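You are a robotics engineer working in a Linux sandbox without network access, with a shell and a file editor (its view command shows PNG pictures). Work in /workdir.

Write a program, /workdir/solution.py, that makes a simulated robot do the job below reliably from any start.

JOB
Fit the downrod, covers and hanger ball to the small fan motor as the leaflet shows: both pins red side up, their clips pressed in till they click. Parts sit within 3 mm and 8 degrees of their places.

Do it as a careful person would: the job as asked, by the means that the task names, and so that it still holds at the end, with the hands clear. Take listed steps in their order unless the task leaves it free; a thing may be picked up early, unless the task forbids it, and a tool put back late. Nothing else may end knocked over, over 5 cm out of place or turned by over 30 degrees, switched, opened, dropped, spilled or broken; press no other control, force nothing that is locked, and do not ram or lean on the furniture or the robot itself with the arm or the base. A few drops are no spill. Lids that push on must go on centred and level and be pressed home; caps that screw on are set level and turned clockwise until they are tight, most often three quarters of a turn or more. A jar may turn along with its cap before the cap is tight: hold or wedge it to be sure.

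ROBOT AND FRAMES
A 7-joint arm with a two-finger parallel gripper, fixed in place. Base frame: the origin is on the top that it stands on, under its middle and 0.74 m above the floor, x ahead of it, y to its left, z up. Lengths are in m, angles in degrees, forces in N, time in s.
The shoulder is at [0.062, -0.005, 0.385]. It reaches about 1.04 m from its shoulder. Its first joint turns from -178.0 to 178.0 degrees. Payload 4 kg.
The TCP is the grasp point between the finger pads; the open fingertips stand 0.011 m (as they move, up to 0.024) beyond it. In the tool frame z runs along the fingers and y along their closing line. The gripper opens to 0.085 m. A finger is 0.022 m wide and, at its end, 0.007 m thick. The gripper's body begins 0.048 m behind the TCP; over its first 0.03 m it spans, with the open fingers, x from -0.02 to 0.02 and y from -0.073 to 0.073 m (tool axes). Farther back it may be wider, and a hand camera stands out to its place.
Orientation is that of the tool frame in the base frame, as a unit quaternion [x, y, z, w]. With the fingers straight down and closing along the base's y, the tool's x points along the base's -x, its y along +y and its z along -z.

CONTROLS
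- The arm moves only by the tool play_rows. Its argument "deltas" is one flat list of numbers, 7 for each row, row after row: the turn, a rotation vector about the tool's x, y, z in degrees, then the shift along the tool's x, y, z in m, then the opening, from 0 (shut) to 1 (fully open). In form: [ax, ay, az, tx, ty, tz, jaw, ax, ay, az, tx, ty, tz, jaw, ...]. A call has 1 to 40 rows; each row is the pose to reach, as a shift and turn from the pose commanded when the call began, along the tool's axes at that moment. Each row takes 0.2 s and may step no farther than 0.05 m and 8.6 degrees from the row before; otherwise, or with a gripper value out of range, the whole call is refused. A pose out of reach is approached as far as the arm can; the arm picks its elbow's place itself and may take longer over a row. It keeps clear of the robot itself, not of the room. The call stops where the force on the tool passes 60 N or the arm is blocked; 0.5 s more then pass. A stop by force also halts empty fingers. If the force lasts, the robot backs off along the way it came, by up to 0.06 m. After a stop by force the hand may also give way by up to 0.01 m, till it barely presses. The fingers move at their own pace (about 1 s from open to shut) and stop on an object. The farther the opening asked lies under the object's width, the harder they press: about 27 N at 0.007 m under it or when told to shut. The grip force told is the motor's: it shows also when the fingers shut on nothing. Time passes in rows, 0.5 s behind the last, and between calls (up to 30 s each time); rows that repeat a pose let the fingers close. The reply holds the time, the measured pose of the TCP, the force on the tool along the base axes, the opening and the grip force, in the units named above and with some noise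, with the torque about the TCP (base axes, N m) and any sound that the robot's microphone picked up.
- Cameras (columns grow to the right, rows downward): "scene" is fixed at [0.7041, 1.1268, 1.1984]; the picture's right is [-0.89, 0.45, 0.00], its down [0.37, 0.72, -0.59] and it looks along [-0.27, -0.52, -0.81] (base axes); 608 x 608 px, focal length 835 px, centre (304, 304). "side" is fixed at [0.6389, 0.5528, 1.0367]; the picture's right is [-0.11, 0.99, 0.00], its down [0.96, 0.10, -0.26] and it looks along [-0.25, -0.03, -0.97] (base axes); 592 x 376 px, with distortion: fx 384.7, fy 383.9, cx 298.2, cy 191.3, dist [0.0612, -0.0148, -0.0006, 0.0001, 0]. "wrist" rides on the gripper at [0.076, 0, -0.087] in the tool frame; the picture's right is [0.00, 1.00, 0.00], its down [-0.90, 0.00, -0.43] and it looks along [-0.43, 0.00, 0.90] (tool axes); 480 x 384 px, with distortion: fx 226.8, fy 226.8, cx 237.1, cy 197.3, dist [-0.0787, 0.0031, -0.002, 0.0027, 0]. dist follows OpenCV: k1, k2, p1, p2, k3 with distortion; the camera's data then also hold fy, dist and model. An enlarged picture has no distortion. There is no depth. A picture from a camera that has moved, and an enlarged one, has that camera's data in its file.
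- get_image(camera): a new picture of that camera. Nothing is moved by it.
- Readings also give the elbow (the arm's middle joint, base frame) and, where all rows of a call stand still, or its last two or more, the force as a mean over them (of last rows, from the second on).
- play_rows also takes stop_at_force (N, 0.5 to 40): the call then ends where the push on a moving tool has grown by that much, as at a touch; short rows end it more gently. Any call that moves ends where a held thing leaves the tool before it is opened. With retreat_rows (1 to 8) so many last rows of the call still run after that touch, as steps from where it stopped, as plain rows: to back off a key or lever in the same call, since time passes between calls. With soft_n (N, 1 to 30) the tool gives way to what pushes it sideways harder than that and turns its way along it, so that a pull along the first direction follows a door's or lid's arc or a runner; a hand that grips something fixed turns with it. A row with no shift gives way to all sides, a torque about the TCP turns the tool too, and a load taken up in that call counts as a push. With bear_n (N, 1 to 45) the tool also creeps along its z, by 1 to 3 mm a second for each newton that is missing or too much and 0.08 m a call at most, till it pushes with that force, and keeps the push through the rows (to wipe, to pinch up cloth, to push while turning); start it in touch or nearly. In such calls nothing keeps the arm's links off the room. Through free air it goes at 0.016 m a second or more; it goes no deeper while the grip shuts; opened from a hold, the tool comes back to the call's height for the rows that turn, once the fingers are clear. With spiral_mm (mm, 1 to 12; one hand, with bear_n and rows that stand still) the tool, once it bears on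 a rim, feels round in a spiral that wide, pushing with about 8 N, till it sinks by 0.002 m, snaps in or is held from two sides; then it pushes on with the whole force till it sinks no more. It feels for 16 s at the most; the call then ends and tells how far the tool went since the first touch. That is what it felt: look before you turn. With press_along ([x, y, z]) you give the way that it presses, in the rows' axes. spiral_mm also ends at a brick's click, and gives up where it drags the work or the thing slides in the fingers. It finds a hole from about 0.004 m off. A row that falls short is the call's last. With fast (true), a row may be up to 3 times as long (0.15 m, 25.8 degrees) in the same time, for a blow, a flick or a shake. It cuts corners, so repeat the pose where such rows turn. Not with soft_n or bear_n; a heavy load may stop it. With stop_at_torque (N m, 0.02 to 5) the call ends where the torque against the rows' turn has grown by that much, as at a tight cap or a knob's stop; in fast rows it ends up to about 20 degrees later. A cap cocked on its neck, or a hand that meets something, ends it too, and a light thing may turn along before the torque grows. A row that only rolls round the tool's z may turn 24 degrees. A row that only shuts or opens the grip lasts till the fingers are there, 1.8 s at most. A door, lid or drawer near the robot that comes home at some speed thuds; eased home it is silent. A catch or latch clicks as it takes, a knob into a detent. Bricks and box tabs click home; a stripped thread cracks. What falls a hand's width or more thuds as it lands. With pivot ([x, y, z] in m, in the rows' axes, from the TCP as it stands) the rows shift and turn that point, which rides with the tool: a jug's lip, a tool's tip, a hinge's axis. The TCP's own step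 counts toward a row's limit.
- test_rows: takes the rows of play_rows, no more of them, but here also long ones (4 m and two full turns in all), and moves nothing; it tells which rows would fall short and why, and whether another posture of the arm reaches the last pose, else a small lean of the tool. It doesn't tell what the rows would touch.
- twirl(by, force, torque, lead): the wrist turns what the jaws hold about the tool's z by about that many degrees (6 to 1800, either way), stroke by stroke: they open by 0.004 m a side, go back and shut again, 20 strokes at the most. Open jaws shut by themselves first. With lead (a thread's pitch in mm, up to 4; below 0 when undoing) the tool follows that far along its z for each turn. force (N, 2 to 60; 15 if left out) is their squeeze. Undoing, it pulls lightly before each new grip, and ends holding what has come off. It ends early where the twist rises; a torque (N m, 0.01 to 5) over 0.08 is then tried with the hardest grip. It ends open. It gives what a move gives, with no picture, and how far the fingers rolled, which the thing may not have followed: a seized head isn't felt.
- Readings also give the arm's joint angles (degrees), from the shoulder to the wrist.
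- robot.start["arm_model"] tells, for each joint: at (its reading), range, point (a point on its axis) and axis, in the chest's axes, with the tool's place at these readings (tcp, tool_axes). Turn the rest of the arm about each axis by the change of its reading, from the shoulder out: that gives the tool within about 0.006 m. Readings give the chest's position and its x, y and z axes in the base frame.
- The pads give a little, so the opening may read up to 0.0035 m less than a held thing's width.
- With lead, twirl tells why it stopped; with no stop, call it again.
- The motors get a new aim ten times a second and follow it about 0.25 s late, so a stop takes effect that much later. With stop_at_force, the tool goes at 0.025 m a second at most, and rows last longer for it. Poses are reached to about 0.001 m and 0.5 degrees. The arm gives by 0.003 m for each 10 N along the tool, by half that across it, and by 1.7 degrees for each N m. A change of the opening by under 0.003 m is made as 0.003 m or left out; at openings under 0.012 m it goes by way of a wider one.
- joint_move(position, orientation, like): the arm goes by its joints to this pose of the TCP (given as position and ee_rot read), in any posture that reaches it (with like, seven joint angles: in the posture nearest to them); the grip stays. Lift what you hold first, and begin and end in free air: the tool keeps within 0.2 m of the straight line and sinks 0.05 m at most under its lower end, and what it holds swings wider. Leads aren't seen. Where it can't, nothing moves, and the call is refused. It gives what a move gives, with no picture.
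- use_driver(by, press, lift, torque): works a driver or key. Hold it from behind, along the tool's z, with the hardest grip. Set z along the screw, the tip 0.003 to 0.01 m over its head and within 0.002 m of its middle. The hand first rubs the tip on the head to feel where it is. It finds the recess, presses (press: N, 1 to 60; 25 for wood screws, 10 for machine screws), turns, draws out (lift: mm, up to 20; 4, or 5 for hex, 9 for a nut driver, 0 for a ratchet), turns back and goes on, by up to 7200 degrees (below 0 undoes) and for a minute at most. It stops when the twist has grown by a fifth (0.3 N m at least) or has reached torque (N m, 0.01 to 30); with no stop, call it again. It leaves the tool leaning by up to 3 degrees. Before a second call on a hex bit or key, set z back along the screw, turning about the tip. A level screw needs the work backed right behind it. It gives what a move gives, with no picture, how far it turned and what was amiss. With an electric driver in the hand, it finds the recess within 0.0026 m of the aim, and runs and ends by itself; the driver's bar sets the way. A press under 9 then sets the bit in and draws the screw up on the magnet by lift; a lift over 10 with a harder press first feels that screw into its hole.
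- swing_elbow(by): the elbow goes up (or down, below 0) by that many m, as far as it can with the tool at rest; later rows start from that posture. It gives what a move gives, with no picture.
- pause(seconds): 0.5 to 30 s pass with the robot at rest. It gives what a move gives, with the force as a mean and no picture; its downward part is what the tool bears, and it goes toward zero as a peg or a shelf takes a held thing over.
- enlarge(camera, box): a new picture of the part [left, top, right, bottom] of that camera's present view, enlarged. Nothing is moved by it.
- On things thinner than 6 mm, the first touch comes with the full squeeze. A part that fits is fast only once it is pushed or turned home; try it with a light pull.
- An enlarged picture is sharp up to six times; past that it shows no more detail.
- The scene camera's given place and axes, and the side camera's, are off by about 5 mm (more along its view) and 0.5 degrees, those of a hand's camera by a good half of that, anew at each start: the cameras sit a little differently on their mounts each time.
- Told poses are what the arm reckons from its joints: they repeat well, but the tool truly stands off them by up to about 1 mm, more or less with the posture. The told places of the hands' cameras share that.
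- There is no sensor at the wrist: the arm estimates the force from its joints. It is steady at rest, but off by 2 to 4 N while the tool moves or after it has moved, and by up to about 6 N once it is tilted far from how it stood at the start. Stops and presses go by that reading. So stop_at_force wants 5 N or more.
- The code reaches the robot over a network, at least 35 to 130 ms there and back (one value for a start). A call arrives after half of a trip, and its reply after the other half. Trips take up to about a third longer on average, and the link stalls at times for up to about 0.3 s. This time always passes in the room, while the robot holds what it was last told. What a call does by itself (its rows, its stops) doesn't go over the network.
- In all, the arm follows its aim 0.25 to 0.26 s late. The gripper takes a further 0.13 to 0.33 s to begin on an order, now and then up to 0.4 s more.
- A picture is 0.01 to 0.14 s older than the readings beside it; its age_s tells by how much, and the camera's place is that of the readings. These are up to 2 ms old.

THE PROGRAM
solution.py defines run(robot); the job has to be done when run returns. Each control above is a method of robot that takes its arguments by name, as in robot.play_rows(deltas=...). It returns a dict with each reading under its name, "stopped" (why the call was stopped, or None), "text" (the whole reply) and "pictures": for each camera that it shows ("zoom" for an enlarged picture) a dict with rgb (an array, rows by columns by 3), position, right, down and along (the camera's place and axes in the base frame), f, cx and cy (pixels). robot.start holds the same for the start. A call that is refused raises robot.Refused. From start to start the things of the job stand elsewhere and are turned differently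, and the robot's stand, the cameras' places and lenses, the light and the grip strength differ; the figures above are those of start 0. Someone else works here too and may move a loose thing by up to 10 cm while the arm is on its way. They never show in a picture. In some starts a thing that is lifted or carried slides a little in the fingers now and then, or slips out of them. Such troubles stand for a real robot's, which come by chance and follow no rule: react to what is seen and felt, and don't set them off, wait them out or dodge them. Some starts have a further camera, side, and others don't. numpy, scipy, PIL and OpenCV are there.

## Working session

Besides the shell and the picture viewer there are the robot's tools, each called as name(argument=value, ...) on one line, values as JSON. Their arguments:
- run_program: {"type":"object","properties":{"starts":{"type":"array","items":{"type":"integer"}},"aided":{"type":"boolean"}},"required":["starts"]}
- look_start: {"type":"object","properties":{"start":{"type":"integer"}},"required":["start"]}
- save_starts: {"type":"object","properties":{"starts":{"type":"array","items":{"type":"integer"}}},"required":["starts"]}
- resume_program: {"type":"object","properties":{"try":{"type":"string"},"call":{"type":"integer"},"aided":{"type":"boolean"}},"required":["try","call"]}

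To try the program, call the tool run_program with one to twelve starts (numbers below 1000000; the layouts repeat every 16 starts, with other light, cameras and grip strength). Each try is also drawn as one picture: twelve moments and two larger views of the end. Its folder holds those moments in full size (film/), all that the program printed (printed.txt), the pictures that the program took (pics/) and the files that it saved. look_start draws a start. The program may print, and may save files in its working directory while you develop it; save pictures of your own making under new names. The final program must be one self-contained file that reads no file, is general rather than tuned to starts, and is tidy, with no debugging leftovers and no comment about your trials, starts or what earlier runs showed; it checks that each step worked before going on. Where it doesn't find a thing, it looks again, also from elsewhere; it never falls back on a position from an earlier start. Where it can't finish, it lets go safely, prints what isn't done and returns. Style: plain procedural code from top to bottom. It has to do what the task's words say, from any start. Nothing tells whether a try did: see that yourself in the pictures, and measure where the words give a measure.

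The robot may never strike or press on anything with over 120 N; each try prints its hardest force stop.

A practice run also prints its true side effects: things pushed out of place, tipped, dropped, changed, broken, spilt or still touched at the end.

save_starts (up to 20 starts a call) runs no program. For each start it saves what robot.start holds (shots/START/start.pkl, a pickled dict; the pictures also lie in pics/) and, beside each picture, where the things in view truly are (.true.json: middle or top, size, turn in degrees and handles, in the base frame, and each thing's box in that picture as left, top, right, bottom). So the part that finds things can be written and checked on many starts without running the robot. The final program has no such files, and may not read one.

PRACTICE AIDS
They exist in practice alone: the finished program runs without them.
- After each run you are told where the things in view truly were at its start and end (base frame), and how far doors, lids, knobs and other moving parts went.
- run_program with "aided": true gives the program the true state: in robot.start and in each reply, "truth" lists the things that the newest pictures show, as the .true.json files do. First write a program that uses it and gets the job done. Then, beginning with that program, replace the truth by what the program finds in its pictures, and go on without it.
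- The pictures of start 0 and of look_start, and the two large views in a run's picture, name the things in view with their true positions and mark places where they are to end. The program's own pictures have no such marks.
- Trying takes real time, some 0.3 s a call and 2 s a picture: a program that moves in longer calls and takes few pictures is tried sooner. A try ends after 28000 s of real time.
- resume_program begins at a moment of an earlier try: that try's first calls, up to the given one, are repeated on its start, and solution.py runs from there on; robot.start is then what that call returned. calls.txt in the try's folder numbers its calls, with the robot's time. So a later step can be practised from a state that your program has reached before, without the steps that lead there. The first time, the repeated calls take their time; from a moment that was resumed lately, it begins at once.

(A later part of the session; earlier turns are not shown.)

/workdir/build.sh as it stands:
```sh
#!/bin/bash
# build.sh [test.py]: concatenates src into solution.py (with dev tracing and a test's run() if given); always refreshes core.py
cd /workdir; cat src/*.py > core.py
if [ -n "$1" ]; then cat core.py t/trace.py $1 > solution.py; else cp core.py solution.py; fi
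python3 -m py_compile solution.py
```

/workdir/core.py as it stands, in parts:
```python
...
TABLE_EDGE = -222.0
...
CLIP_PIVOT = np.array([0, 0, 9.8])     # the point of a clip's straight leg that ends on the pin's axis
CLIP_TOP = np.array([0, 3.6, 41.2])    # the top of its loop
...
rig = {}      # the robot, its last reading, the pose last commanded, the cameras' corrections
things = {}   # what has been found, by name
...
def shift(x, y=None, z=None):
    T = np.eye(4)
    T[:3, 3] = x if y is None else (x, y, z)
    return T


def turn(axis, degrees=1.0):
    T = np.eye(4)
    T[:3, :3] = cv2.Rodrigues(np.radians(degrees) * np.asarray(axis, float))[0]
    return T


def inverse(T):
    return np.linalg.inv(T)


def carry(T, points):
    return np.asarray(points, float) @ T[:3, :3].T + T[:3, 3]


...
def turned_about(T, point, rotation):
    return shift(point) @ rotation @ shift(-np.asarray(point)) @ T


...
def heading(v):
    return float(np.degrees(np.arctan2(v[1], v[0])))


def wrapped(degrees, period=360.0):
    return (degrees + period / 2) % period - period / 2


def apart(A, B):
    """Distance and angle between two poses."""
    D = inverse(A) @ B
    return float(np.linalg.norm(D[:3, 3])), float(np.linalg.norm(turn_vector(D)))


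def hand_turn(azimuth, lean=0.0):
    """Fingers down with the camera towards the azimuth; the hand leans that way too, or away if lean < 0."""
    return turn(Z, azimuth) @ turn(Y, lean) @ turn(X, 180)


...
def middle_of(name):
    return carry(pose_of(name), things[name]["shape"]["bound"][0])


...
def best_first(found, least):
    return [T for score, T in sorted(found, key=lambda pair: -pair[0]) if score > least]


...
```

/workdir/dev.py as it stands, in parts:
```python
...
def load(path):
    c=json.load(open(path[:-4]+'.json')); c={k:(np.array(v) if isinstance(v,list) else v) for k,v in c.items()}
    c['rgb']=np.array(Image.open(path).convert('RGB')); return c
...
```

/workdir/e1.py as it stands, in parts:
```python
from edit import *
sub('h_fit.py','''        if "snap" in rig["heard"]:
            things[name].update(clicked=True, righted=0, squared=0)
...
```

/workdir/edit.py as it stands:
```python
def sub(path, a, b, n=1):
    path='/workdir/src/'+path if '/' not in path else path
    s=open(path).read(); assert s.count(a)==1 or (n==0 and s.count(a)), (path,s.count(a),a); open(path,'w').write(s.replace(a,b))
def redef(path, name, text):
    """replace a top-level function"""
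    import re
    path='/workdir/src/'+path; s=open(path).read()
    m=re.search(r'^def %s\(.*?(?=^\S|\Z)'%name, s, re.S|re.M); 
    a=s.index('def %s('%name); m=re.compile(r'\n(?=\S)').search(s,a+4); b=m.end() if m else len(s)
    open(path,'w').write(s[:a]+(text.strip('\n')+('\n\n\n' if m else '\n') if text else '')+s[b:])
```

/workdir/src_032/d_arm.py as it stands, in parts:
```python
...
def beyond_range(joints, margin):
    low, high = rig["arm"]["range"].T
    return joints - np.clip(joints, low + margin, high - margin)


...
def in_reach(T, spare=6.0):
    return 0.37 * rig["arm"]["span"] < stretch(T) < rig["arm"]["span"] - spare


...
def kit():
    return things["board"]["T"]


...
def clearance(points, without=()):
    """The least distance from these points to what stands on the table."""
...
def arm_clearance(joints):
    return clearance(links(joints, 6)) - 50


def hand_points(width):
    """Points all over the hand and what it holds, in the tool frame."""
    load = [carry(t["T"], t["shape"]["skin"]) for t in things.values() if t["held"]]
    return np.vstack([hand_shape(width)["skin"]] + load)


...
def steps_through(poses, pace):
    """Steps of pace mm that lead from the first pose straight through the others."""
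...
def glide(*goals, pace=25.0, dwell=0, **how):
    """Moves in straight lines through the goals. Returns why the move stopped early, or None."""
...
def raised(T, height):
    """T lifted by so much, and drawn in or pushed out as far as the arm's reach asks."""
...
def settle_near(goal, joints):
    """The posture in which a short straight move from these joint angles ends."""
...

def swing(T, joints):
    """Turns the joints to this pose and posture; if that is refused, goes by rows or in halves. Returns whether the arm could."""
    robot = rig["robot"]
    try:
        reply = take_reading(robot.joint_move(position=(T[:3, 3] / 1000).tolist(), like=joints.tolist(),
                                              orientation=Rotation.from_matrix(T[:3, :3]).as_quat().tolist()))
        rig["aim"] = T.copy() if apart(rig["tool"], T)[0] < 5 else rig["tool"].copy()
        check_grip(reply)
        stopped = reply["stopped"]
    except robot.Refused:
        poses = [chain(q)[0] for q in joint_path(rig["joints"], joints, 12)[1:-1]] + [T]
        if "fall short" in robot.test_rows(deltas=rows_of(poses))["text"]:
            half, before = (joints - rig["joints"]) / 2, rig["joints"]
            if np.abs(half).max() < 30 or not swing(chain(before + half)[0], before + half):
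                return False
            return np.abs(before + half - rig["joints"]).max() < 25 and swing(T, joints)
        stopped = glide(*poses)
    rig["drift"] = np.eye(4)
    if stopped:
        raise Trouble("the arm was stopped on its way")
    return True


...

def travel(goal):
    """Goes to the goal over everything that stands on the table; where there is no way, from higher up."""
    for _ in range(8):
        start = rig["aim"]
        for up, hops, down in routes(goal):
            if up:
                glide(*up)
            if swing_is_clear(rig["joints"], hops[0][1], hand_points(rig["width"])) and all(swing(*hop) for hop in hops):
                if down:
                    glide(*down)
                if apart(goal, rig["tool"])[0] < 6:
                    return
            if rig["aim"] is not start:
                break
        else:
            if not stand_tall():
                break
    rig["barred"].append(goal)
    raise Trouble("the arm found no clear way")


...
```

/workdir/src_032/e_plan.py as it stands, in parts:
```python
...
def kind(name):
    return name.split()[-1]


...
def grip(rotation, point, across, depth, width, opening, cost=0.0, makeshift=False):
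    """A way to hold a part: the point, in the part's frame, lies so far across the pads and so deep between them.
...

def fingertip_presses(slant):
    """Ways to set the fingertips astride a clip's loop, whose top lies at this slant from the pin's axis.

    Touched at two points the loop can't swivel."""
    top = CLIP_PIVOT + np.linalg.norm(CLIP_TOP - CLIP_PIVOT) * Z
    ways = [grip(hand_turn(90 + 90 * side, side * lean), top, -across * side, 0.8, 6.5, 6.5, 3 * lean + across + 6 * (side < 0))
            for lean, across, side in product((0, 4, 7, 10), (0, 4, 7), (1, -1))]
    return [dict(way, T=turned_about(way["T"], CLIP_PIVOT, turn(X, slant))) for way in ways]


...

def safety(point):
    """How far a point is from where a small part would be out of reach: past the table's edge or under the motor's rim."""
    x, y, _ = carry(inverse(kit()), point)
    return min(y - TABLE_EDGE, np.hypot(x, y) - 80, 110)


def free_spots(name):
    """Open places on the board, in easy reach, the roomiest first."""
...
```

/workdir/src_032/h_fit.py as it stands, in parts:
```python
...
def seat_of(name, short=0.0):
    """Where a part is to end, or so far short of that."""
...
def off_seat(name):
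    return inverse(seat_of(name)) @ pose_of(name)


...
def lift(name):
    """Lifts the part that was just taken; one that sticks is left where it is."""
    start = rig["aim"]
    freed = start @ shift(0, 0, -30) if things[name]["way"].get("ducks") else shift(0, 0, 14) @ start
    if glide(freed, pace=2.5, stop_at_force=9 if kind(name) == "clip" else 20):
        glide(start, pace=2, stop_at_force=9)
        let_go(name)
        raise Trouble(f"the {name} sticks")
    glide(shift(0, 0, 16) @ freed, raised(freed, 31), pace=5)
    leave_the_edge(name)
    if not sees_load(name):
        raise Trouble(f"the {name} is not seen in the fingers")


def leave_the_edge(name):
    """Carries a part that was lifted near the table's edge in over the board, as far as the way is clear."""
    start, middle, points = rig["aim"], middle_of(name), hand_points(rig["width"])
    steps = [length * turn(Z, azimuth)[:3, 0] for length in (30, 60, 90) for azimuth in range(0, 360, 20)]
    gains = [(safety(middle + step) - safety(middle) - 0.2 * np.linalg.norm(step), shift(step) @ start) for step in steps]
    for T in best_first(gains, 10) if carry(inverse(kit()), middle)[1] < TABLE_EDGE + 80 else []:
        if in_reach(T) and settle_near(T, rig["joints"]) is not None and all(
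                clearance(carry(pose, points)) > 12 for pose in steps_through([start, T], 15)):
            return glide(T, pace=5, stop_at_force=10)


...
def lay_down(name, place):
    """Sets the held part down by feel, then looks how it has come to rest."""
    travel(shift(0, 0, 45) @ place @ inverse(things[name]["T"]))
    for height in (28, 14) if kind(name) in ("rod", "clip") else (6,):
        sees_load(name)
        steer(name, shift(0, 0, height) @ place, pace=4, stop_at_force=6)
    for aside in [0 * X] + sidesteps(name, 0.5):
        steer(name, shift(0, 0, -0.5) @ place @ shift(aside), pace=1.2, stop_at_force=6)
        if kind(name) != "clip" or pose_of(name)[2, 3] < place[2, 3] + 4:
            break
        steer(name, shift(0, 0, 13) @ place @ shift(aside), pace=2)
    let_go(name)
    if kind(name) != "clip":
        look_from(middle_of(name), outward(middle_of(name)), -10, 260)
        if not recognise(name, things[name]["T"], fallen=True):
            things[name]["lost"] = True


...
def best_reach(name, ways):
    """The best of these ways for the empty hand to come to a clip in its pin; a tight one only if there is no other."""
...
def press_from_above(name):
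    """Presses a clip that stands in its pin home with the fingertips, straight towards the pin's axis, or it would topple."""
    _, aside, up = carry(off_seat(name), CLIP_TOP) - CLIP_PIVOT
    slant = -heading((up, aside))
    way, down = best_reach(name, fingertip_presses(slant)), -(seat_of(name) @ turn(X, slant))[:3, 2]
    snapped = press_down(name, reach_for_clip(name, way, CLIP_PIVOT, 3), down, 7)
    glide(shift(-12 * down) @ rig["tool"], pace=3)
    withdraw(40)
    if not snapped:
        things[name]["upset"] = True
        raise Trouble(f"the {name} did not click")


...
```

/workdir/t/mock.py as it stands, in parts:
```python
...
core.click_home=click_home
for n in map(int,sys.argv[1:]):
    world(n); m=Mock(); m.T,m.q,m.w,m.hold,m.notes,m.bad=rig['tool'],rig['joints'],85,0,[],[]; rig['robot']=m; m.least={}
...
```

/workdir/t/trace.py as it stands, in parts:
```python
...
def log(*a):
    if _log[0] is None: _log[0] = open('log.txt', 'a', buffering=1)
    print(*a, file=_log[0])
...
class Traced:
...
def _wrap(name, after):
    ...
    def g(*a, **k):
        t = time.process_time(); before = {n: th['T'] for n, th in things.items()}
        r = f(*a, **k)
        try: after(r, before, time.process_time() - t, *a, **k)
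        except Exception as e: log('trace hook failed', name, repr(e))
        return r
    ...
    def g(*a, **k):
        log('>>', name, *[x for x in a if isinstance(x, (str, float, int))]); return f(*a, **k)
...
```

View /workdir/v/a.png

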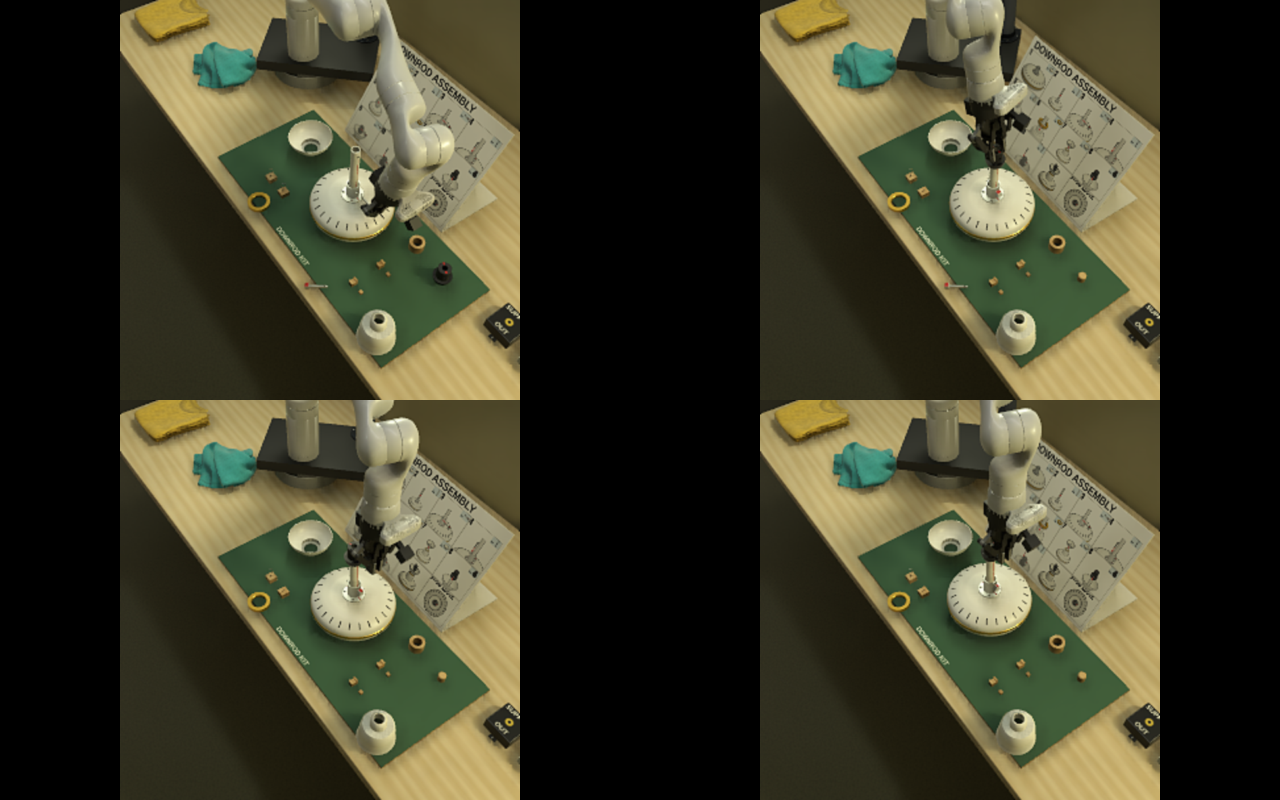

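```bash
cd /workdir && python3 - <<'EOF'
from edit import *
redef('e_plan.py','fingertip_presses','''def fingertip_presses(slant, gap):
    """Ways to set the fingertips, so far apart, on a clip's loop, whose top lies at this slant from the pin's axis."""
    top = CLIP_PIVOT + np.linalg.norm(CLIP_TOP - CLIP_PIVOT) * Z
    ways = [grip(hand_turn(90 + 90 * side, side * lean), top, -across * side, 0, gap, gap, 3 * lean + across + 6 * (side < 0))
            for lean, across, side in product((0, 4, 7, 10), (0, 4, 7), (1, -1))]
    return [dict(way, T=turned_about(way["T"], CLIP_PIVOT, turn(X, slant))) for way in ways]
''')
sub('h_fit.py','''    """Presses a clip that stands in its pin home with the fingertips, straight towards the pin's axis, or it would topple."""
    _, aside, up = carry(off_seat(name), CLIP_TOP) - CLIP_PIVOT
    slant = -heading((up, aside))
    way, down = best_reach(name, fingertip_presses(slant)), -(seat_of(name) @ turn(X, slant))[:3, 2]
''','''    """Presses a clip that stands in its pin home with the fingertips, straight towards the pin's axis, or it would topple.

    A narrow gap between them keeps the loop from swivelling, but at the top of the rod it would drag that aside."""
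    _, aside, up = carry(off_seat(name), CLIP_TOP) - CLIP_PIVOT
    slant, gap = -heading((up, aside)), 4.5 if name == "lower clip" else 0.0
    way, down = best_reach(name, fingertip_presses(slant, gap)), -(seat_of(name) @ turn(X, slant))[:3, 2]
''')
sub('d_arm.py','''def swing(T, joints):''','''def way_is_clear(poses, room):
    """Whether the arm can go straight through the poses from where it is, and the hand keeps this room on the way."""
    points, joints = hand_points(rig["width"]), rig["joints"]
    arm_room = min(5.0, arm_clearance(joints) - 1)
    for T in steps_through([rig["aim"], *poses], 15):
        joints = settle_near(T, joints) if in_reach(T, 3) and clearance(carry(T, points)) > room else None
        if joints is None or beyond_range(joints, 3).any() or arm_clearance(joints) < arm_room:
            return False
    return True


def swing(T, joints):''')
sub('d_arm.py','''def travel(goal):''','''def travel_low(goal):
    """Goes to the goal straight and low, so that what is held can't fall far. Returns False if there is no such way."""
    start = rig["aim"]
    turned_first, turned_last = shift(start[:3, 3] - goal[:3, 3]) @ goal, shift(goal[:3, 3] - start[:3, 3]) @ start
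    for height, between in product((0, 25, 50), ([], [turned_first], [turned_last])):
        poses = [*(raised(T, height) for T in (start, *between, goal)), goal]
        if way_is_clear(poses, 12):
            return not glide(*poses, pace=5, stop_at_force=12)
    return False


def travel(goal):''')
redef('h_fit.py','leave_the_edge','''def leave_the_edge(name):
    """Carries a part that was lifted near the table's edge in over the board, as far as the way is clear."""
    start, middle = rig["aim"], middle_of(name)
    steps = [length * turn(Z, azimuth)[:3, 0] for length in (30, 60, 90, 120) for azimuth in range(0, 360, 20)]
    gains = [(safety(middle + step) - safety(middle) - 0.15 * np.linalg.norm(step), shift(step) @ start) for step in steps]
    for T in best_first(gains, 10) if carry(inverse(kit()), middle)[1] < TABLE_EDGE + 95 else []:
        if way_is_clear([T], 12):
            return glide(T, pace=5, stop_at_force=10)
''')
sub('h_fit.py','''    travel(shift(0, 0, 45) @ place @ inverse(things[name]["T"]))
    for height''','''    over_place = shift(0, 0, 45) @ place @ inverse(things[name]["T"])
    if not travel_low(over_place):
        travel(over_place)
    for height''')
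redef('e_plan.py','safety','''def safety(point):
    """How far a point is from where a dropped part would do harm: the table's edge, the motor's rim or a waiting clip."""
    x, y, _ = carry(inverse(kit()), point)
    clips = [np.linalg.norm((thing["T"][:3, 3] - point)[:2]) for name, thing in things.items()
             if kind(name) == "clip" and not thing["held"]]
    return min(y - TABLE_EDGE, np.hypot(x, y) - 75, 1.5 * min(clips, default=np.inf) + 20, 115)
''')
EOF
sed -n 80,120p t/mock.py; cat >> t/trace.py <<'EOF'
_wrap('travel_low', lambda r, b, t, g: log('LOW', r, 'cpu %.0f' % t))
EOF
./build.sh t/full.py; cat t/full.py
```

```text
    world(n); m=Mock(); m.T,m.q,m.w,m.hold,m.notes,m.bad=rig['tool'],rig['joints'],85,0,[],[]; rig['robot']=m; m.least={}
    for a,b in (('pin 1','lower pin'),('pin 2','upper pin'),('clip 1','lower clip'),('clip 2','upper clip')): things[b]=things.pop(a)
    t=time.process_time(); print("layout",n,flush=True)
    try:
        m.step='over'; over(-230,-50)
        for name in SEATS:
            m.step=name; m.notes=[]; fit_part(name)
            for z,up,dq,h,q in m.notes:
                if up>-0.2 or dq>250 or (h and z>450): print('   ',name,'held' if h else 'free','z %.0f up %.2f dq %.0f'%(z,up,dq),q)
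    except Trouble as e: print('   FAILED',name,e)
    print('   least',{k:v for k,v in m.least.items() if v[0]<1})
    seen=set(); print('   bad',[b for b in m.bad if not (b[0] in seen or seen.add(b[0]))],'cpu %.0f'%(time.process_time()-t),flush=True)
_run = run
def run(robot):
    try: _run(Traced(robot))
    except Exception:
        log(traceback.format_exc()); print(traceback.format_exc()[-400:])
    log('END real', int(time.time() - _t0))
```

```bash
cd /workdir && python3 - <<'EOF'
s=open('t/mock.py').read()
s=s.replace("for n in map(int,sys.argv[1:]):","""_tl=core.travel_low
def tl(g):
    t=time.process_time(); a=carry(inverse(kit()),rig['aim'][:3,3]); r=_tl(g); print('    low',r,a.round(),carry(inverse(kit()),g[:3,3]).round(),'turn %.0f'%apart(g,rig['aim'] if not r else g)[1],'cpu %.0f'%(time.process_time()-t)); return r
core.travel_low=tl
_le=core.leave_the_edge
def le(name):
    a=carry(inverse(kit()),middle_of(name)); _le(name); b=carry(inverse(kit()),middle_of(name))
    if a[1]<-127: print('    edge',name,a[:2].round(),b[:2].round())
core.leave_the_edge=le
for n in map(int,sys.argv[1:]):""")
open('t/mock.py','w').write(s)
EOF
(timeout 570 python3 -m t.mock 1 3 4 5 8 > /tmp/m0.txt 2>&1 & timeout 570 python3 -m t.mock 9 10 11 13 15 > /tmp/m2.txt 2>&1; wait); cut -c1-200 /tmp/m0.txt /tmp/m2.txt | grep -v -E "ball stations|least"
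```

```text
layout 1
    lower pin relay [  67.82 -150.22   16.51] [-140.    -6.6    0. ]  w 12 [ 0.98 -0.   21.27] [180.  12. 180.]
    edge lower pin [  12. -157.] [ 125. -116.]
    low True [ 111. -110.   82.] [  69. -149.   83.] turn 0 cpu 0
    edge lower pin [  80. -140.] [ 165. -109.]
    edge cover [ 347. -131.] [ 362. -105.]
    edge ring [-160. -173.] [-130. -121.]
    ring held z 485 up -0.25 dq 107 [-35   9   9 130   0 -35   0]
    ring held z 485 up -0.25 dq 107 [-56  10   0 129 107 -37 -65]
   bad [] cpu 124
layout 3
    lower pin relay [  94.4  -146.72   16.51] [-25.   -6.6  -0. ] makeshift w 11 [  5.5  -12.93  25.36] [-90.  25. 180.]
    edge lower pin [  63. -199.] [ 114. -125.]
    low True [ 133. -137.   77.] [  91. -160.   87.] turn 0 cpu 0
    edge lower pin [  80. -140.] [  80. -140.]
    edge cover [ 280. -158.] [ 296. -100.]
    edge ring [-105. -194.] [-110. -134.]
   bad [] cpu 122
layout 4
    edge lower pin [  87. -187.] [ 139. -113.]
    edge cover [ 199. -177.] [ 251. -103.]
    edge ring [-155. -199.] [-131. -113.]
    upper pin relay [  81.39 -155.83   16.51] [-85.   -6.6   0. ] makeshift w 11 [  5.5  -19.83  21.25] [ 90. -45. 180.]
    low False [313.  98.  83.] [  62. -161.   83.] turn 5 cpu 1
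    edge upper pin [  80. -140.] [178. -71.]
   bad [] cpu 108
layout 5
    lower pin relay [  81.39 -155.83   16.51] [-85.   -6.6   0. ]  w 12 [11.5   0.   21.75] [  0.   0. 180.]
    low True [246. 105.  84.] [  82. -165.   84.] turn 0 cpu 1
    edge lower pin [  80. -140.] [  80. -140.]
    upper pin relay [  84.13 -155.4    15.42] [-75.  -5.  90.]  w 14 [11.5  23.24 -0.  ] [ 0.  0. 90.]
    edge upper pin [ 166. -195.] [ 158. -105.]
    low True [ 179. -119.   82.] [  87. -165.   85.] turn 0 cpu 0
    upper pin relay [  91.24 -151.24   16.51] [-45.   -6.6   0. ] makeshift w 11 [ 5.5  21.25 19.83] [-90. -45. 180.]
    edge upper pin [  80. -140.] [178. -71.]
    low True [164. -95.  82.] [ 109. -138.   82.] turn 0 cpu 0
    edge upper pin [  80. -140.] [178. -71.]
   bad [] cpu 124
layout 8
layout 9
    edge lower pin [ -22. -180.] [ -65. -138.]
    edge ring [-192. -176.] [-118. -125.]
    edge upper pin [-111. -176.] [-137. -122.]
   bad [] cpu 133
layout 10
    lower pin short   w 12 [18.61  0.   18.61] [  0.  18. 180.]
    edge lower pin [ 124. -194.] [193. -96.]
    edge cover [ 297. -156.] [313. -98.]
    edge ring [-158. -179.] [-143. -121.]
    edge upper pin [ -66. -141.] [-148. -103.]
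   bad [] cpu 110
layout 11
    edge lower pin [  96. -185.] [173. -93.]
    edge ring [-118. -186.] [-118. -126.]
    edge upper pin [ -20. -168.] [ -72. -138.]
   bad [] cpu 107
layout 13
    edge lower pin [  32. -163.] [  57. -145.]
    edge ring [ -80. -158.] [ -92. -131.]
   bad [] cpu 95
layout 15
```

```bash
cd /workdir && echo '{}' > stress.json && ./build.sh t/stress.py && cp -r src src_033
```

```text
(no output)
```

run_program(starts=[236,237,238,239,240,241,242,243,244,245,246,247], aided=true)

```text
start 236: the program ran to its end; ended at 1167 s after 801 calls; force stops 0; side effects: none; picture: runs/033_start236/film.png
truly, at the start (base frame, m): short downrod middle [0.402, 0.143, 0.085], turned -110.0 degrees; cross pin middle [0.404, 0.088, 0.014], turned -35.0 degrees; coupling cover middle [0.269, 0.34, 0.053], turned 136.0 degrees; trim ring middle [0.33, 0.441, 0.012], turned 18.0 degrees; white canopy middle [0.658, 0.407, 0.035], turned 48.0 degrees; hanger ball middle [0.324, 0.079, 0.035], turned -165.0 degrees; cross pin middle [0.423, 0.448, 0.014], turned -139.0 degrees; spring clip middle [0.545, 0.536, 0.034], turned -135.0 degrees; spring clip middle [0.503, 0.494, 0.034], turned -135.0 degrees; small fan motor middle [0.479, 0.313, 0.066], turned -135.0 degrees; green kit board middle [0.458, 0.334, 0.017], turned -135.0 degrees
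truly, at the end (base frame, m): short downrod middle [0.478, 0.315, 0.167], turned -131.0 degrees; cross pin middle [0.479, 0.313, 0.107], turned -134.0 degrees; coupling cover middle [0.478, 0.315, 0.126], turned 47.0 degrees; trim ring middle [0.479, 0.315, 0.149], turned -42.0 degrees; white canopy middle [0.478, 0.316, 0.181], turned 33.0 degrees; hanger ball middle [0.477, 0.317, 0.22], turned -130.0 degrees; cross pin middle [0.476, 0.317, 0.227], turned -130.0 degrees; spring clip middle [0.493, 0.329, 0.237], turned -133.0 degrees; small fan motor middle [0.479, 0.313, 0.066], turned -135.0 degrees; green kit board middle [0.458, 0.334, 0.017], turned -135.0 degrees; downrod leaflet middle [0.653, 0.105, 0.133], turned -130.0 degrees
The upper clip is in, but does not seem to stand square.

start 237: the program ran to its end; ended at 1424 s after 879 calls; force stops 0; side effects: none; picture: runs/033_start237/film.png
truly, at the start (base frame, m): short downrod middle [0.588, 0.352, 0.085], turned 70.0 degrees; cross pin middle [0.648, 0.09, 0.014], turned -49.0 degrees; coupling cover middle [0.813, 0.324, 0.053], turned 55.0 degrees; trim ring middle [0.566, 0.013, 0.014], turned 125.0 degrees; white canopy middle [0.344, 0.073, 0.035], turned -137.0 degrees; hanger ball middle [0.666, 0.416, 0.035], turned 15.0 degrees; cross pin middle [0.641, 0.319, 0.014], turned 101.0 degrees; spring clip middle [0.445, -0.041, 0.034], turned 45.0 degrees; spring clip middle [0.487, 0.001, 0.034], turned 45.0 degrees; small fan motor middle [0.511, 0.182, 0.066], turned 45.0 degrees; downrod leaflet middle [0.334, 0.41, 0.133], turned 47.0 degrees; green kit board middle [0.532, 0.161, 0.017], turned 45.0 degrees
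truly, at the end (base frame, m): short downrod middle [0.508, 0.174, 0.167], turned 45.0 degrees; cross pin middle [0.507, 0.178, 0.107], turned 44.0 degrees; coupling cover middle [0.508, 0.174, 0.126], turned 31.0 degrees; trim ring middle [0.509, 0.174, 0.149], turned 112.0 degrees; white canopy middle [0.508, 0.175, 0.181], turned -31.0 degrees; hanger ball middle [0.509, 0.171, 0.22], turned 104.0 degrees; cross pin middle [0.484, 0.186, 0.18], turned 18.0 degrees; spring clip middle [0.444, -0.042, 0.034], turned 45.0 degrees; small fan motor middle [0.508, 0.177, 0.066], turned 45.0 degrees; downrod leaflet middle [0.334, 0.41, 0.133], turned 47.0 degrees; green kit board middle [0.531, 0.16, 0.017], turned 45.0 degrees
Trying again: the cover slipped out of the fingers.
Trying again: the upper pin does not slide home.
Stopped: not found: upper pin. Not fitted: upper pin, upper clip.

start 238: the program ran to its end; ended at 594 s after 412 calls; force stops 0; side effects: none; picture: runs/033_start238/film.png
truly, at the start (base frame, m): short downrod middle [0.615, -0.217, 0.085], turned 25.0 degrees; cross pin middle [0.704, -0.476, 0.01], turned 137.0 degrees; coupling cover middle [0.737, -0.385, 0.053], turned -76.0 degrees; trim ring middle [0.234, -0.46, 0.014], turned -5.0 degrees; white canopy middle [0.234, -0.239, 0.035], turned 98.0 degrees; hanger ball middle [0.715, -0.227, 0.035], turned -30.0 degrees; cross pin middle [0.517, -0.415, 0.014], turned -2.0 degrees; spring clip middle [0.236, -0.394, 0.034], turned 0.0 degrees; spring clip middle [0.296, -0.394, 0.034], turned 0.0 degrees; small fan motor middle [0.44, -0.282, 0.066], turned 0.0 degrees; downrod leaflet middle [0.469, -0.011, 0.133], turned -3.0 degrees; green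 kit board middle [0.44, -0.312, 0.017], turned 0.0 degrees
truly, at the end (base frame, m): short downrod middle [0.44, -0.282, 0.167], turned -1.0 degrees; cross pin middle [0.44, -0.282, 0.107], turned 0.0 degrees; coupling cover middle [0.44, -0.283, 0.126], turned -62.0 degrees; trim ring middle [0.31, -0.413, 0.023], turned 1.0 degrees; white canopy middle [0.234, -0.239, 0.035], turned 98.0 degrees; hanger ball middle [0.715, -0.227, 0.035], turned -30.0 degrees; cross pin middle [0.568, -0.43, 0.014], turned 150.0 degrees; spring clip middle [0.236, -0.394, 0.034], turned 0.0 degrees; small fan motor middle [0.44, -0.282, 0.066], turned 0.0 degrees; downrod leaflet middle [0.469, -0.011, 0.133], turned -3.0 degrees; green kit board middle [0.44, -0.312, 0.017], turned 0.0 degrees
Trying again: the lower pin slipped out of the fingers.
Trying again: the ring slipped out of the fingers.
Stopped: not found: ring. Not fitted: ring, canopy, ball, upper pin, upper clip.

start 239: the program ran to its end; ended at 1661 s after 1036 calls; force stops 0; side effects: none; picture: runs/033_start239/film.png
truly, at the start (base frame, m): short downrod middle [0.217, 0.615, 0.085], turned 115.0 degrees; cross pin middle [0.479, 0.691, 0.01], turned 155.0 degrees; coupling cover middle [0.455, 0.435, 0.053], turned 102.0 degrees; trim ring middle [0.237, 0.222, 0.014], turned 110.0 degrees; white canopy middle [0.278, 0.088, 0.035], turned 89.0 degrees; hanger ball middle [0.227, 0.715, 0.035], turned 60.0 degrees; cross pin middle [0.39, 0.697, 0.014], turned 2.0 degrees; small fan motor middle [0.282, 0.44, 0.066], turned 90.0 degrees; green kit board middle [0.312, 0.44, 0.017], turned 90.0 degrees; downrod leaflet middle [0.02, 0.475, 0.133], turned 93.0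 degrees
truly, at the end (base frame, m): short downrod middle [0.283, 0.439, 0.167], turned 91.0 degrees; cross pin middle [0.283, 0.44, 0.227], turned 91.0 degrees; coupling cover middle [0.283, 0.438, 0.126], turned 114.0 degrees; trim ring middle [0.283, 0.439, 0.149], turned -130.0 degrees; white canopy middle [0.283, 0.439, 0.181], turned 13.0 degrees; hanger ball middle [0.283, 0.439, 0.22], turned 91.0 degrees; cross pin middle [0.282, 0.44, 0.107], turned 90.0 degrees; spring clip middle [0.28, 0.419, 0.237], turned 92.0 degrees; small fan motor middle [0.282, 0.439, 0.066], turned 90.0 degrees; green kit board middle [0.312, 0.44, 0.017], turned 90.0 degrees; downrod leaflet middle [0.02, 0.475, 0.133], turned 93.0 degrees
Trying again: the lower pin slipped out of the fingers.
Trying again: the lower pin slipped out of the fingers.

start 240: the program ran to its end; ended at 943 s after 658 calls; force stops 0; side effects: none; picture: runs/033_start240/film.png
truly, at the start (base frame, m): short downrod middle [0.217, 0.665, 0.085], turned 115.0 degrees; cross pin middle [0.151, 0.723, 0.012], turned -53.0 degrees; coupling cover middle [0.302, 0.675, 0.053], turned 2.0 degrees; trim ring middle [0.382, 0.227, 0.014], turned -148.0 degrees; white canopy middle [0.219, 0.284, 0.035], turned -157.0 degrees; hanger ball middle [0.227, 0.765, 0.035], turned 60.0 degrees; cross pin middle [0.487, 0.557, 0.01], turned 171.0 degrees; spring clip middle [0.394, 0.284, 0.034], turned 90.0 degrees; spring clip middle [0.394, 0.344, 0.034], turned 90.0 degrees; small fan motor middle [0.282, 0.49, 0.066], turned 90.0 degrees; green kit board middle [0.312, 0.49, 0.017], turned 90.0 degrees; downrod leaflet middle [0.002, 0.454, 0.133], turned 88.0 degrees
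truly, at the end (base frame, m): short downrod middle [0.282, 0.49, 0.167], turned 91.0 degrees; cross pin middle [0.282, 0.49, 0.107], turned 90.0 degrees; coupling cover middle [0.282, 0.49, 0.126], turned 1.0 degrees; trim ring middle [0.282, 0.49, 0.149], turned 165.0 degrees; white canopy middle [0.281, 0.49, 0.181], turned -53.0 degrees; hanger ball middle [0.282, 0.489, 0.22], turned 91.0 degrees; cross pin middle [0.282, 0.49, 0.227], turned 91.0 degrees; spring clip middle [0.279, 0.469, 0.237], turned 91.0 degrees; small fan motor middle [0.282, 0.49, 0.066], turned 90.0 degrees; green kit board middle [0.312, 0.49, 0.017], turned 90.0 degrees; downrod leaflet middle [0.002, 0.454, 0.133], turned 88.0 degrees
The lower clip is in, but does not seem to stand square.

start 241: the program ran to its end; ended at 976 s after 665 calls; force stops 0; side effects: none; picture: runs/033_start241/film.png
truly, at the start (base frame, m): short downrod middle [0.615, -0.167, 0.085], turned 25.0 degrees; cross pin middle [0.452, -0.389, 0.014], turned 156.0 degrees; coupling cover middle [0.787, -0.363, 0.053], turned -99.0 degrees; trim ring middle [0.28, -0.405, 0.014], turned 96.0 degrees; white canopy middle [0.205, -0.197, 0.035], turned 0.0 degrees; hanger ball middle [0.715, -0.177, 0.035], turned -30.0 degrees; cross pin middle [0.732, -0.257, 0.014], turned 51.0 degrees; spring clip middle [0.235, -0.344, 0.034], turned 0.0 degrees; spring clip middle [0.295, -0.344, 0.034], turned 0.0 degrees; downrod leaflet middle [0.454, 0.046, 0.133], turned 5.0 degrees; small fan motor middle [0.44, -0.232, 0.066], turned 0.0 degrees; green kit board middle [0.44, -0.262, 0.017], turned 0.0 degrees
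truly, at the end (base frame, m): short downrod middle [0.44, -0.232, 0.167], turned 0.0 degrees; cross pin middle [0.44, -0.232, 0.107], turned 0.0 degrees; coupling cover middle [0.441, -0.232, 0.126], turned -164.0 degrees; trim ring middle [0.441, -0.232, 0.149], turned -175.0 degrees; white canopy middle [0.441, -0.232, 0.181], turned 120.0 degrees; hanger ball middle [0.44, -0.232, 0.22], turned 0.0 degrees; cross pin middle [0.441, -0.232, 0.227], turned 0.0 degrees; spring clip middle [0.42, -0.229, 0.237], turned 1.0 degrees; small fan motor middle [0.44, -0.232, 0.066], turned 0.0 degrees; green kit board middle [0.44, -0.262, 0.017], turned 0.0 degrees; downrod leaflet middle [0.454, 0.046, 0.133], turned 5.0 degrees
Trying again: the lower pin slipped out of the fingers.
The lower clip is in, but does not seem to stand square.

start 242: the program ran to its end; ended at 944 s after 637 calls; force stops 0; side effects: none; picture: runs/033_start242/film.png
truly, at the start (base frame, m): short downrod middle [0.385, -0.183, 0.085], turned -155.0 degrees; cross pin middle [0.222, -0.157, 0.014], turned -80.0 degrees; coupling cover middle [0.367, 0.004, 0.053], turned -107.0 degrees; trim ring middle [0.884, 0.056, 0.014], turned 13.0 degrees; white canopy middle [0.782, -0.199, 0.035], turned -85.0 degrees; hanger ball middle [0.285, -0.173, 0.035], turned 150.0 degrees; cross pin middle [0.629, 0.037, 0.014], turned -99.0 degrees; spring clip middle [0.764, -0.006, 0.034], turned -180.0 degrees; spring clip middle [0.704, -0.006, 0.034], turned -180.0 degrees; small fan motor middle [0.56, -0.118, 0.066], turned 180.0 degrees; green kit board middle [0.56, -0.088, 0.017], turned 180.0 degrees; downrod leaflet middle [0.59, -0.391, 0.133], turned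 178.0 degrees
truly, at the end (base frame, m): short downrod middle [0.56, -0.118, 0.167], turned 179.0 degrees; cross pin middle [0.56, -0.118, 0.107], turned 180.0 degrees; coupling cover middle [0.56, -0.117, 0.126], turned 157.0 degrees; trim ring middle [0.561, -0.116, 0.149], turned -2.0 degrees; white canopy middle [0.56, -0.117, 0.181], turned -89.0 degrees; hanger ball middle [0.56, -0.118, 0.22], turned 179.0 degrees; cross pin middle [0.56, -0.118, 0.227], turned 179.0 degrees; spring clip middle [0.58, -0.121, 0.237], turned 178.0 degrees; small fan motor middle [0.56, -0.118, 0.066], turned -180.0 degrees; green kit board middle [0.56, -0.088, 0.017], turned -180.0 degrees; downrod leaflet middle [0.59, -0.391, 0.133], turned 178.0 degrees
Trying again: the canopy slipped out of the fingers.

start 243: the program ran to its end; ended at 996 s after 677 calls; force stops 0; side effects: none; picture: runs/033_start243/film.png
truly, at the start (base frame, m): short downrod middle [0.553, 0.317, 0.085], turned 70.0 degrees; cross pin middle [0.66, 0.051, 0.005], turned 47.0 degrees; coupling cover middle [0.785, 0.234, 0.053], turned -162.0 degrees; trim ring middle [0.538, -0.064, 0.013], turned 180.0 degrees; white canopy middle [0.306, -0.032, 0.035], turned -25.0 degrees; hanger ball middle [0.631, 0.381, 0.035], turned 15.0 degrees; cross pin middle [0.68, 0.349, 0.014], turned 36.0 degrees; spring clip middle [0.41, -0.076, 0.034], turned 45.0 degrees; spring clip middle [0.452, -0.034, 0.034], turned 45.0 degrees; small fan motor middle [0.475, 0.147, 0.066], turned 45.0 degrees; downrod leaflet middle [0.264, 0.308, 0.133], turned 42.0 degrees; green kit board middle [0.496, 0.126, 0.017], turned 45.0 degrees
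truly, at the end (base frame, m): short downrod middle [0.476, 0.147, 0.167], turned 44.0 degrees; cross pin middle [0.475, 0.147, 0.227], turned 44.0 degrees; coupling cover middle [0.476, 0.146, 0.126], turned 167.0 degrees; trim ring middle [0.475, 0.147, 0.149], turned 177.0 degrees; white canopy middle [0.476, 0.147, 0.181], turned 111.0 degrees; hanger ball middle [0.475, 0.147, 0.22], turned 44.0 degrees; cross pin middle [0.475, 0.147, 0.107], turned 45.0 degrees; spring clip middle [0.459, 0.135, 0.237], turned 42.0 degrees; small fan motor middle [0.475, 0.147, 0.066], turned 45.0 degrees; green kit board middle [0.496, 0.126, 0.017], turned 45.0 degrees; downrod leaflet middle [0.264, 0.308, 0.133], turned 42.0 degrees

start 244: the program ran to its end; ended at 1147 s after 728 calls; force stops 0; side effects: none; picture: runs/033_start244/film.png
truly, at the start (base frame, m): short downrod middle [0.588, 0.352, 0.085], turned 70.0 degrees; cross pin middle [0.663, 0.5, 0.014], turned -45.0 degrees; coupling cover middle [0.776, 0.198, 0.053], turned -172.0 degrees; trim ring middle [0.542, -0.068, 0.012], turned -85.0 degrees; white canopy middle [0.332, -0.085, 0.035], turned 135.0 degrees; hanger ball middle [0.666, 0.416, 0.035], turned 15.0 degrees; cross pin middle [0.704, 0.112, 0.013], turned 158.0 degrees; small fan motor middle [0.51, 0.183, 0.066], turned 45.0 degrees; green kit board middle [0.532, 0.161, 0.017], turned 45.0 degrees; downrod leaflet middle [0.305, 0.38, 0.133], turned 49.0 degrees
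truly, at the end (base frame, m): short downrod middle [0.511, 0.182, 0.167], turned 46.0 degrees; cross pin middle [0.511, 0.183, 0.227], turned 45.0 degrees; coupling cover middle [0.51, 0.182, 0.126], turned -173.0 degrees; trim ring middle [0.511, 0.182, 0.149], turned -54.0 degrees; white canopy middle [0.509, 0.182, 0.181], turned -74.0 degrees; hanger ball middle [0.511, 0.182, 0.22], turned 45.0 degrees; cross pin middle [0.511, 0.183, 0.107], turned 45.0 degrees; spring clip middle [0.494, 0.171, 0.237], turned 46.0 degrees; small fan motor middle [0.511, 0.182, 0.066], turned 45.0 degrees; green kit board middle [0.532, 0.161, 0.017], turned 45.0 degrees; downrod leaflet middle [0.305, 0.38, 0.133], turned 49.0 degrees
Trying again: the lower pin slipped out of the fingers.

start 245: the program ran to its end; ended at 1338 s after 837 calls; force stops 0; side effects: none; picture: runs/033_start245/film.png
truly, at the start (base frame, m): short downrod middle [0.588, 0.282, 0.085], turned 70.0 degrees; cross pin middle [0.589, 0.347, 0.014], turned 33.0 degrees; coupling cover middle [0.824, 0.292, 0.053], turned 8.0 degrees; trim ring middle [0.232, -0.176, 0.005], turned 54.0 degrees; white canopy middle [0.303, -0.006, 0.035], turned -169.0 degrees; hanger ball middle [0.666, 0.345, 0.035], turned 15.0 degrees; cross pin middle [0.765, 0.092, 0.011], turned 10.0 degrees; spring clip middle [0.487, -0.069, 0.034], turned 45.0 degrees; small fan motor middle [0.511, 0.112, 0.066], turned 45.0 degrees; green kit board middle [0.532, 0.091, 0.017], turned 45.0 degrees; downrod leaflet middle [0.333, 0.325, 0.133], turned 49.0 degrees
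truly, at the end (base frame, m): short downrod middle [0.511, 0.112, 0.167], turned 46.0 degrees; cross pin middle [0.511, 0.112, 0.107], turned 45.0 degrees; coupling cover middle [0.511, 0.112, 0.126], turned 51.0 degrees; trim ring middle [0.512, 0.112, 0.149], turned -65.0 degrees; white canopy middle [0.512, 0.112, 0.181], turned -49.0 degrees; hanger ball middle [0.511, 0.112, 0.22], turned 46.0 degrees; cross pin middle [0.511, 0.112, 0.227], turned 46.0 degrees; spring clip middle [0.495, 0.1, 0.237], turned 46.0 degrees; small fan motor middle [0.511, 0.112, 0.066], turned 45.0 degrees; green kit board middle [0.532, 0.091, 0.017], turned 45.0 degrees; downrod leaflet middle [0.333, 0.325, 0.133], turned 49.0 degrees
Trying again: the ring is not seen where it was.

start 246: the program ran to its end; ended at 1127 s after 763 calls; force stops 0; side effects: none; picture: runs/033_start246/film.png
truly, at the start (base frame, m): short downrod middle [0.588, 0.282, 0.085], turned 70.0 degrees; cross pin middle [0.623, 0.254, 0.014], turned 51.0 degrees; coupling cover middle [0.783, 0.294, 0.053], turned 81.0 degrees; trim ring middle [0.487, -0.166, 0.014], turned -86.0 degrees; white canopy middle [0.34, -0.049, 0.035], turned 3.0 degrees; hanger ball middle [0.666, 0.345, 0.035], turned 15.0 degrees; cross pin middle [0.615, 0.017, 0.014], turned -162.0 degrees; spring clip middle [0.445, -0.112, 0.034], turned 45.0 degrees; spring clip middle [0.487, -0.069, 0.034], turned 45.0 degrees
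truly, at the end (base frame, m): short downrod middle [0.509, 0.11, 0.167], turned 46.0 degrees; cross pin middle [0.509, 0.11, 0.107], turned 45.0 degrees; coupling cover middle [0.508, 0.109, 0.126], turned 52.0 degrees; trim ring middle [0.508, 0.109, 0.149], turned 18.0 degrees; white canopy middle [0.508, 0.109, 0.181], turned 139.0 degrees; hanger ball middle [0.508, 0.109, 0.22], turned 47.0 degrees; cross pin middle [0.509, 0.11, 0.227], turned 47.0 degrees; spring clip middle [0.492, 0.097, 0.237], turned 47.0 degrees; small fan motor middle [0.509, 0.11, 0.066], turned 45.0 degrees; green kit board middle [0.531, 0.09, 0.017], turned 45.0 degrees; downrod leaflet middle [0.323, 0.327, 0.133], turned 53.0 degrees

start 247: the program ran to its end; ended at 1186 s after 795 calls; force stops 0; side effects: none; picture: runs/033_start247/film.png
truly, at the start (base frame, m): short downrod middle [0.217, 0.615, 0.085], turned 115.0 degrees; cross pin middle [0.278, 0.588, 0.014], turned -106.0 degrees; coupling cover middle [0.47, 0.771, 0.051], turned 128.0 degrees; trim ring middle [0.481, 0.341, 0.012], turned -15.0 degrees; white canopy middle [0.318, 0.097, 0.035], turned -140.0 degrees; hanger ball middle [0.227, 0.715, 0.035], turned 60.0 degrees; cross pin middle [0.369, 0.649, 0.014], turned -32.0 degrees; downrod leaflet middle [0.006, 0.464, 0.133], turned 85.0 degrees
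truly, at the end (base frame, m): short downrod middle [0.283, 0.437, 0.167], turned 92.0 degrees; cross pin middle [0.283, 0.438, 0.107], turned 91.0 degrees; coupling cover middle [0.283, 0.438, 0.126], turned 129.0 degrees; trim ring middle [0.283, 0.439, 0.149], turned 26.0 degrees; white canopy middle [0.282, 0.439, 0.181], turned 12.0 degrees; hanger ball middle [0.283, 0.437, 0.22], turned 92.0 degrees; cross pin middle [0.283, 0.437, 0.227], turned 92.0 degrees; spring clip middle [0.28, 0.416, 0.237], turned 93.0 degrees; small fan motor middle [0.282, 0.438, 0.066], turned 90.0 degrees; green kit board middle [0.312, 0.439, 0.017], turned 90.0 degrees; downrod leaflet middle [0.006, 0.464, 0.133], turned 85.0 degrees
Trying again: the canopy slipped out of the fingers.
Trying again: the upper pin does not slide home.
```

```bash
cd /workdir; cat > t/endst.py <<'EOF'
# last true state of pins/clips/ball/rod on the motor in aided runs
import pickle,sys,glob
from dev import *
for f in sorted(sum((glob.glob(f'runs/{p}_start*') for p in sys.argv[1:]),[])):
    last={}; roll=0
    for p in sorted(glob.glob(f+'/view*.pkl')):
        d=pickle.load(open(p,'rb')); tr=d['truth'] or []
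        for t in tr:
            if 'motor' in t['name']: last['m']=t
        if 'm' not in last: continue
        K=shift(1000*np.r_[last['m']['centre'][:2],0])@turn(Z,last['m']['yaw'])
        for t in tr:
            c=carry(inverse(K),1000*np.array(t['centre'])); w=t['name'].split()[-1]
            if np.hypot(*c[:2])<30 and w in('pin','clip','ball','downrod') and c[2]>95:
                k=w+('' if w in('ball','downrod') else 'L' if c[2]<170 else 'U')
                last[k]='%s(%.0f,%.0f,%.0f) y%+.0f t%s'%(k,*c,wrapped(t['yaw']-last['m']['yaw'],180 if w in('ball','downrod') else 360),t.get('tilt'))
    print(f[5:],*[last.get(k,'-') for k in('pinL','clipL','ball','pinU','clipU')],sep=' | ')
EOF
python3 -m t.endst 033; python3 -m t.lowroll $(ls runs | grep -E "^033_") | sed 's/>> //g' | cut -c1-330; grep -c "leant" runs/033*/log.txt | grep -v ":0"; grep -H "^LOW" runs/033*/log.txt | cut -c6-40 | tr '\n' ' '
```

```text
033_start236 | pinL(0,0,107) y+1 t12 | clipL(-20,3,117) y+2 t0 | ball(-1,-4,220) y+5 t2 | pinU(-1,-5,227) y+5 t4 | clipU(-21,-1,237) y+2 t4
033_start237 | pinL(-0,1,107) y-1 t3 | clipL(-21,4,118) y-2 t3 | ball(-4,-5,220) y+59 t3 | pinU(-11,23,180) y-27 t139 | -
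033_start238 | pinL(0,0,107) y+0 t0 | clipL(-20,3,117) y-7 t0 | - | - | -
033_start239 | pinL(1,0,107) y+0 t0 | clipL(-19,3,118) y-1 t0 | ball(0,-1,220) y+1 t0 | pinU(1,-1,227) y+1 t0 | clipU(-20,2,237) y+2 t0
033_start240 | pinL(0,0,107) y+0 t2 | clipL(-20,4,117) y-5 t4 | ball(-1,0,220) y+1 t0 | pinU(0,0,227) y+1 t1 | clipU(-21,3,237) y+1 t1
033_start241 | pinL(0,0,107) y+0 t0 | clipL(-20,3,118) y-7 t0 | ball(0,0,220) y+0 t0 | pinU(1,0,227) y+0 t0 | clipU(-20,3,237) y+1 t0
033_start242 | pinL(0,0,107) y+0 t1 | clipL(-20,3,117) y-3 t0 | ball(0,0,220) y-1 t0 | pinU(0,0,227) y-1 t0 | clipU(-20,3,237) y-2 t0
033_start243 | pinL(0,-0,107) y+0 t19 | clipL(-21,5,117) y+0 t11 | ball(0,-0,220) y-1 t0 | pinU(0,-0,227) y-1 t0 | clipU(-20,3,237) y-3 t0
033_start244 | pinL(1,1,107) y+0 t0 | clipL(-21,4,118) y-1 t1 | ball(0,0,220) y+0 t0 | pinU(1,1,227) y+0 t0 | clipU(-20,4,237) y+1 t0
033_start245 | pinL(0,0,107) y+0 t1 | clipL(-21,4,118) y+2 t1 | ball(0,0,220) y+1 t0 | pinU(0,0,227) y+1 t0 | clipU(-20,3,237) y+1 t0
033_start246 | pinL(-0,0,107) y+0 t1 | clipL(-21,2,117) y+4 t0 | ball(-1,0,220) y+2 t0 | pinU(-0,0,227) y+2 t1 | clipU(-21,3,237) y+2 t1
033_start247 | pinL(0,-1,107) y+1 t1 | clipL(-21,3,118) y+7 t0 | ball(-1,-1,220) y+2 t0 | pinU(-1,-1,227) y+2 t0 | clipU(-22,2,237) y+3 t0
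033_start236 v71[bring_in lower pin]:1 v129[inspect_clip lower clip]:3 v137[roll_upright lower pin]:1 v350[press_down upper clip 7]:5 v352[press_down upper clip 7]:9 v354[press_down upper clip 7]:11
033_start237 v51[bring_in lower pin]:1 v321[slide_home upper pin]:4 v327[slide_home upper pin]:2 v339[slide_home upper pin]:0 v347[slide_home upper pin]:2
033_start238 v60[bring_in lower pin]:1 v118[press_down lower clip 10.]:5 v120[press_down lower clip 10.]:2 v122[inspect_clip lower clip]:0
033_start239 v139[bring_in lower pin]:1 v233[press_down lower clip 7]:3 v243[inspect_clip lower clip]:0
033_start240 v61[bring_in lower pin]:0 v89[let_go lower pin]:2 v105[let_go lower pin]:0 v128[press_down lower clip 9.6]:5 v130[press_down lower clip 9.6]:2 v132[inspect_clip lower clip]:0 v248[slide_home upper pin]:3 v256[let_go upper pin]:1 v279[press_down upper clip 9.3]:4 v281[inspect_clip upper clip]:2
033_start241 v60[bring_in lower pin]:1
033_start242 v51[bring_in lower pin]:1 v105[find_hole lower clip]:3 v107[press_down lower clip 10.]:7 v109[press_down lower clip 10.]:2 v200[slide_home ball]:4 v229[slide_home upper pin]:2 v241[slide_home upper pin]:0 v245[let_go upper pin]:3 v268[press_down upper clip 10.]:1
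033_start243 v69[bring_in lower pin]:0 v125[press_down lower clip 9.6]:3 v127[inspect_clip lower clip]:1 v145[slide_home cover]:8 v254[slide_home upper pin]:11 v281[press_down upper clip 9.6]:17 v283[inspect_clip upper clip]:19
033_start244 v70[bring_in lower pin]:0 v131[press_down lower clip 9.2]:3 v133[press_down lower clip 9.2]:1
033_start245 v67[bring_in lower pin]:1 v173[slide_home ring]:3 v312[slide_home upper pin]:1 v316[let_go upper pin]:3 v339[press_down upper clip 9.5]:1
033_start246 v63[bring_in lower pin]:1 v286[slide_home upper pin]:3 v294[slide_home upper pin]:1
033_start247 v61[bring_in lower pin]:1 v120[find_hole lower clip]:3 v122[press_down lower clip 9.2]:1
033_start236/log.txt:LOW True cpu 0 033_start236/log.txt:LOW True cpu 0 033_start237/log.txt:LOW False cpu  033_start239/log.txt:LOW True cpu 0 033_start239/log.txt:LOW True cpu 2 033_start239/log.txt:LOW True cpu 0 033_start239/log.txt:LOW True cpu 0 033_start239/log.txt:LOW True cpu 0 033_start239/log.txt:LOW True cpu 0 033_start239/log.txt:LOW True cpu 0 033_start243/log.txt:LOW True cpu 0 033_start243/log.txt:LOW True cpu 0 033_start244/log.txt:LOW True cpu 0 033_start244/log.txt:LOW False cpu  033_start245/log.txt:LOW True cpu 1 033_start245/log.txt:LOW True cpu 1 033_start245/log.txt:LOW True cpu 0 033_start245/log.txt:LOW True cpu 0 033_start245/log.txt:LOW True cpu 0 033_start245/log.txt:LOW True cpu 0 033_start246/log.txt:LOW True cpu 1 033_start246/log.txt:LOW False cpu  033_start247/log.txt:LOW True cpu 1 033_start247/log.txt:LOW False cpu  
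```

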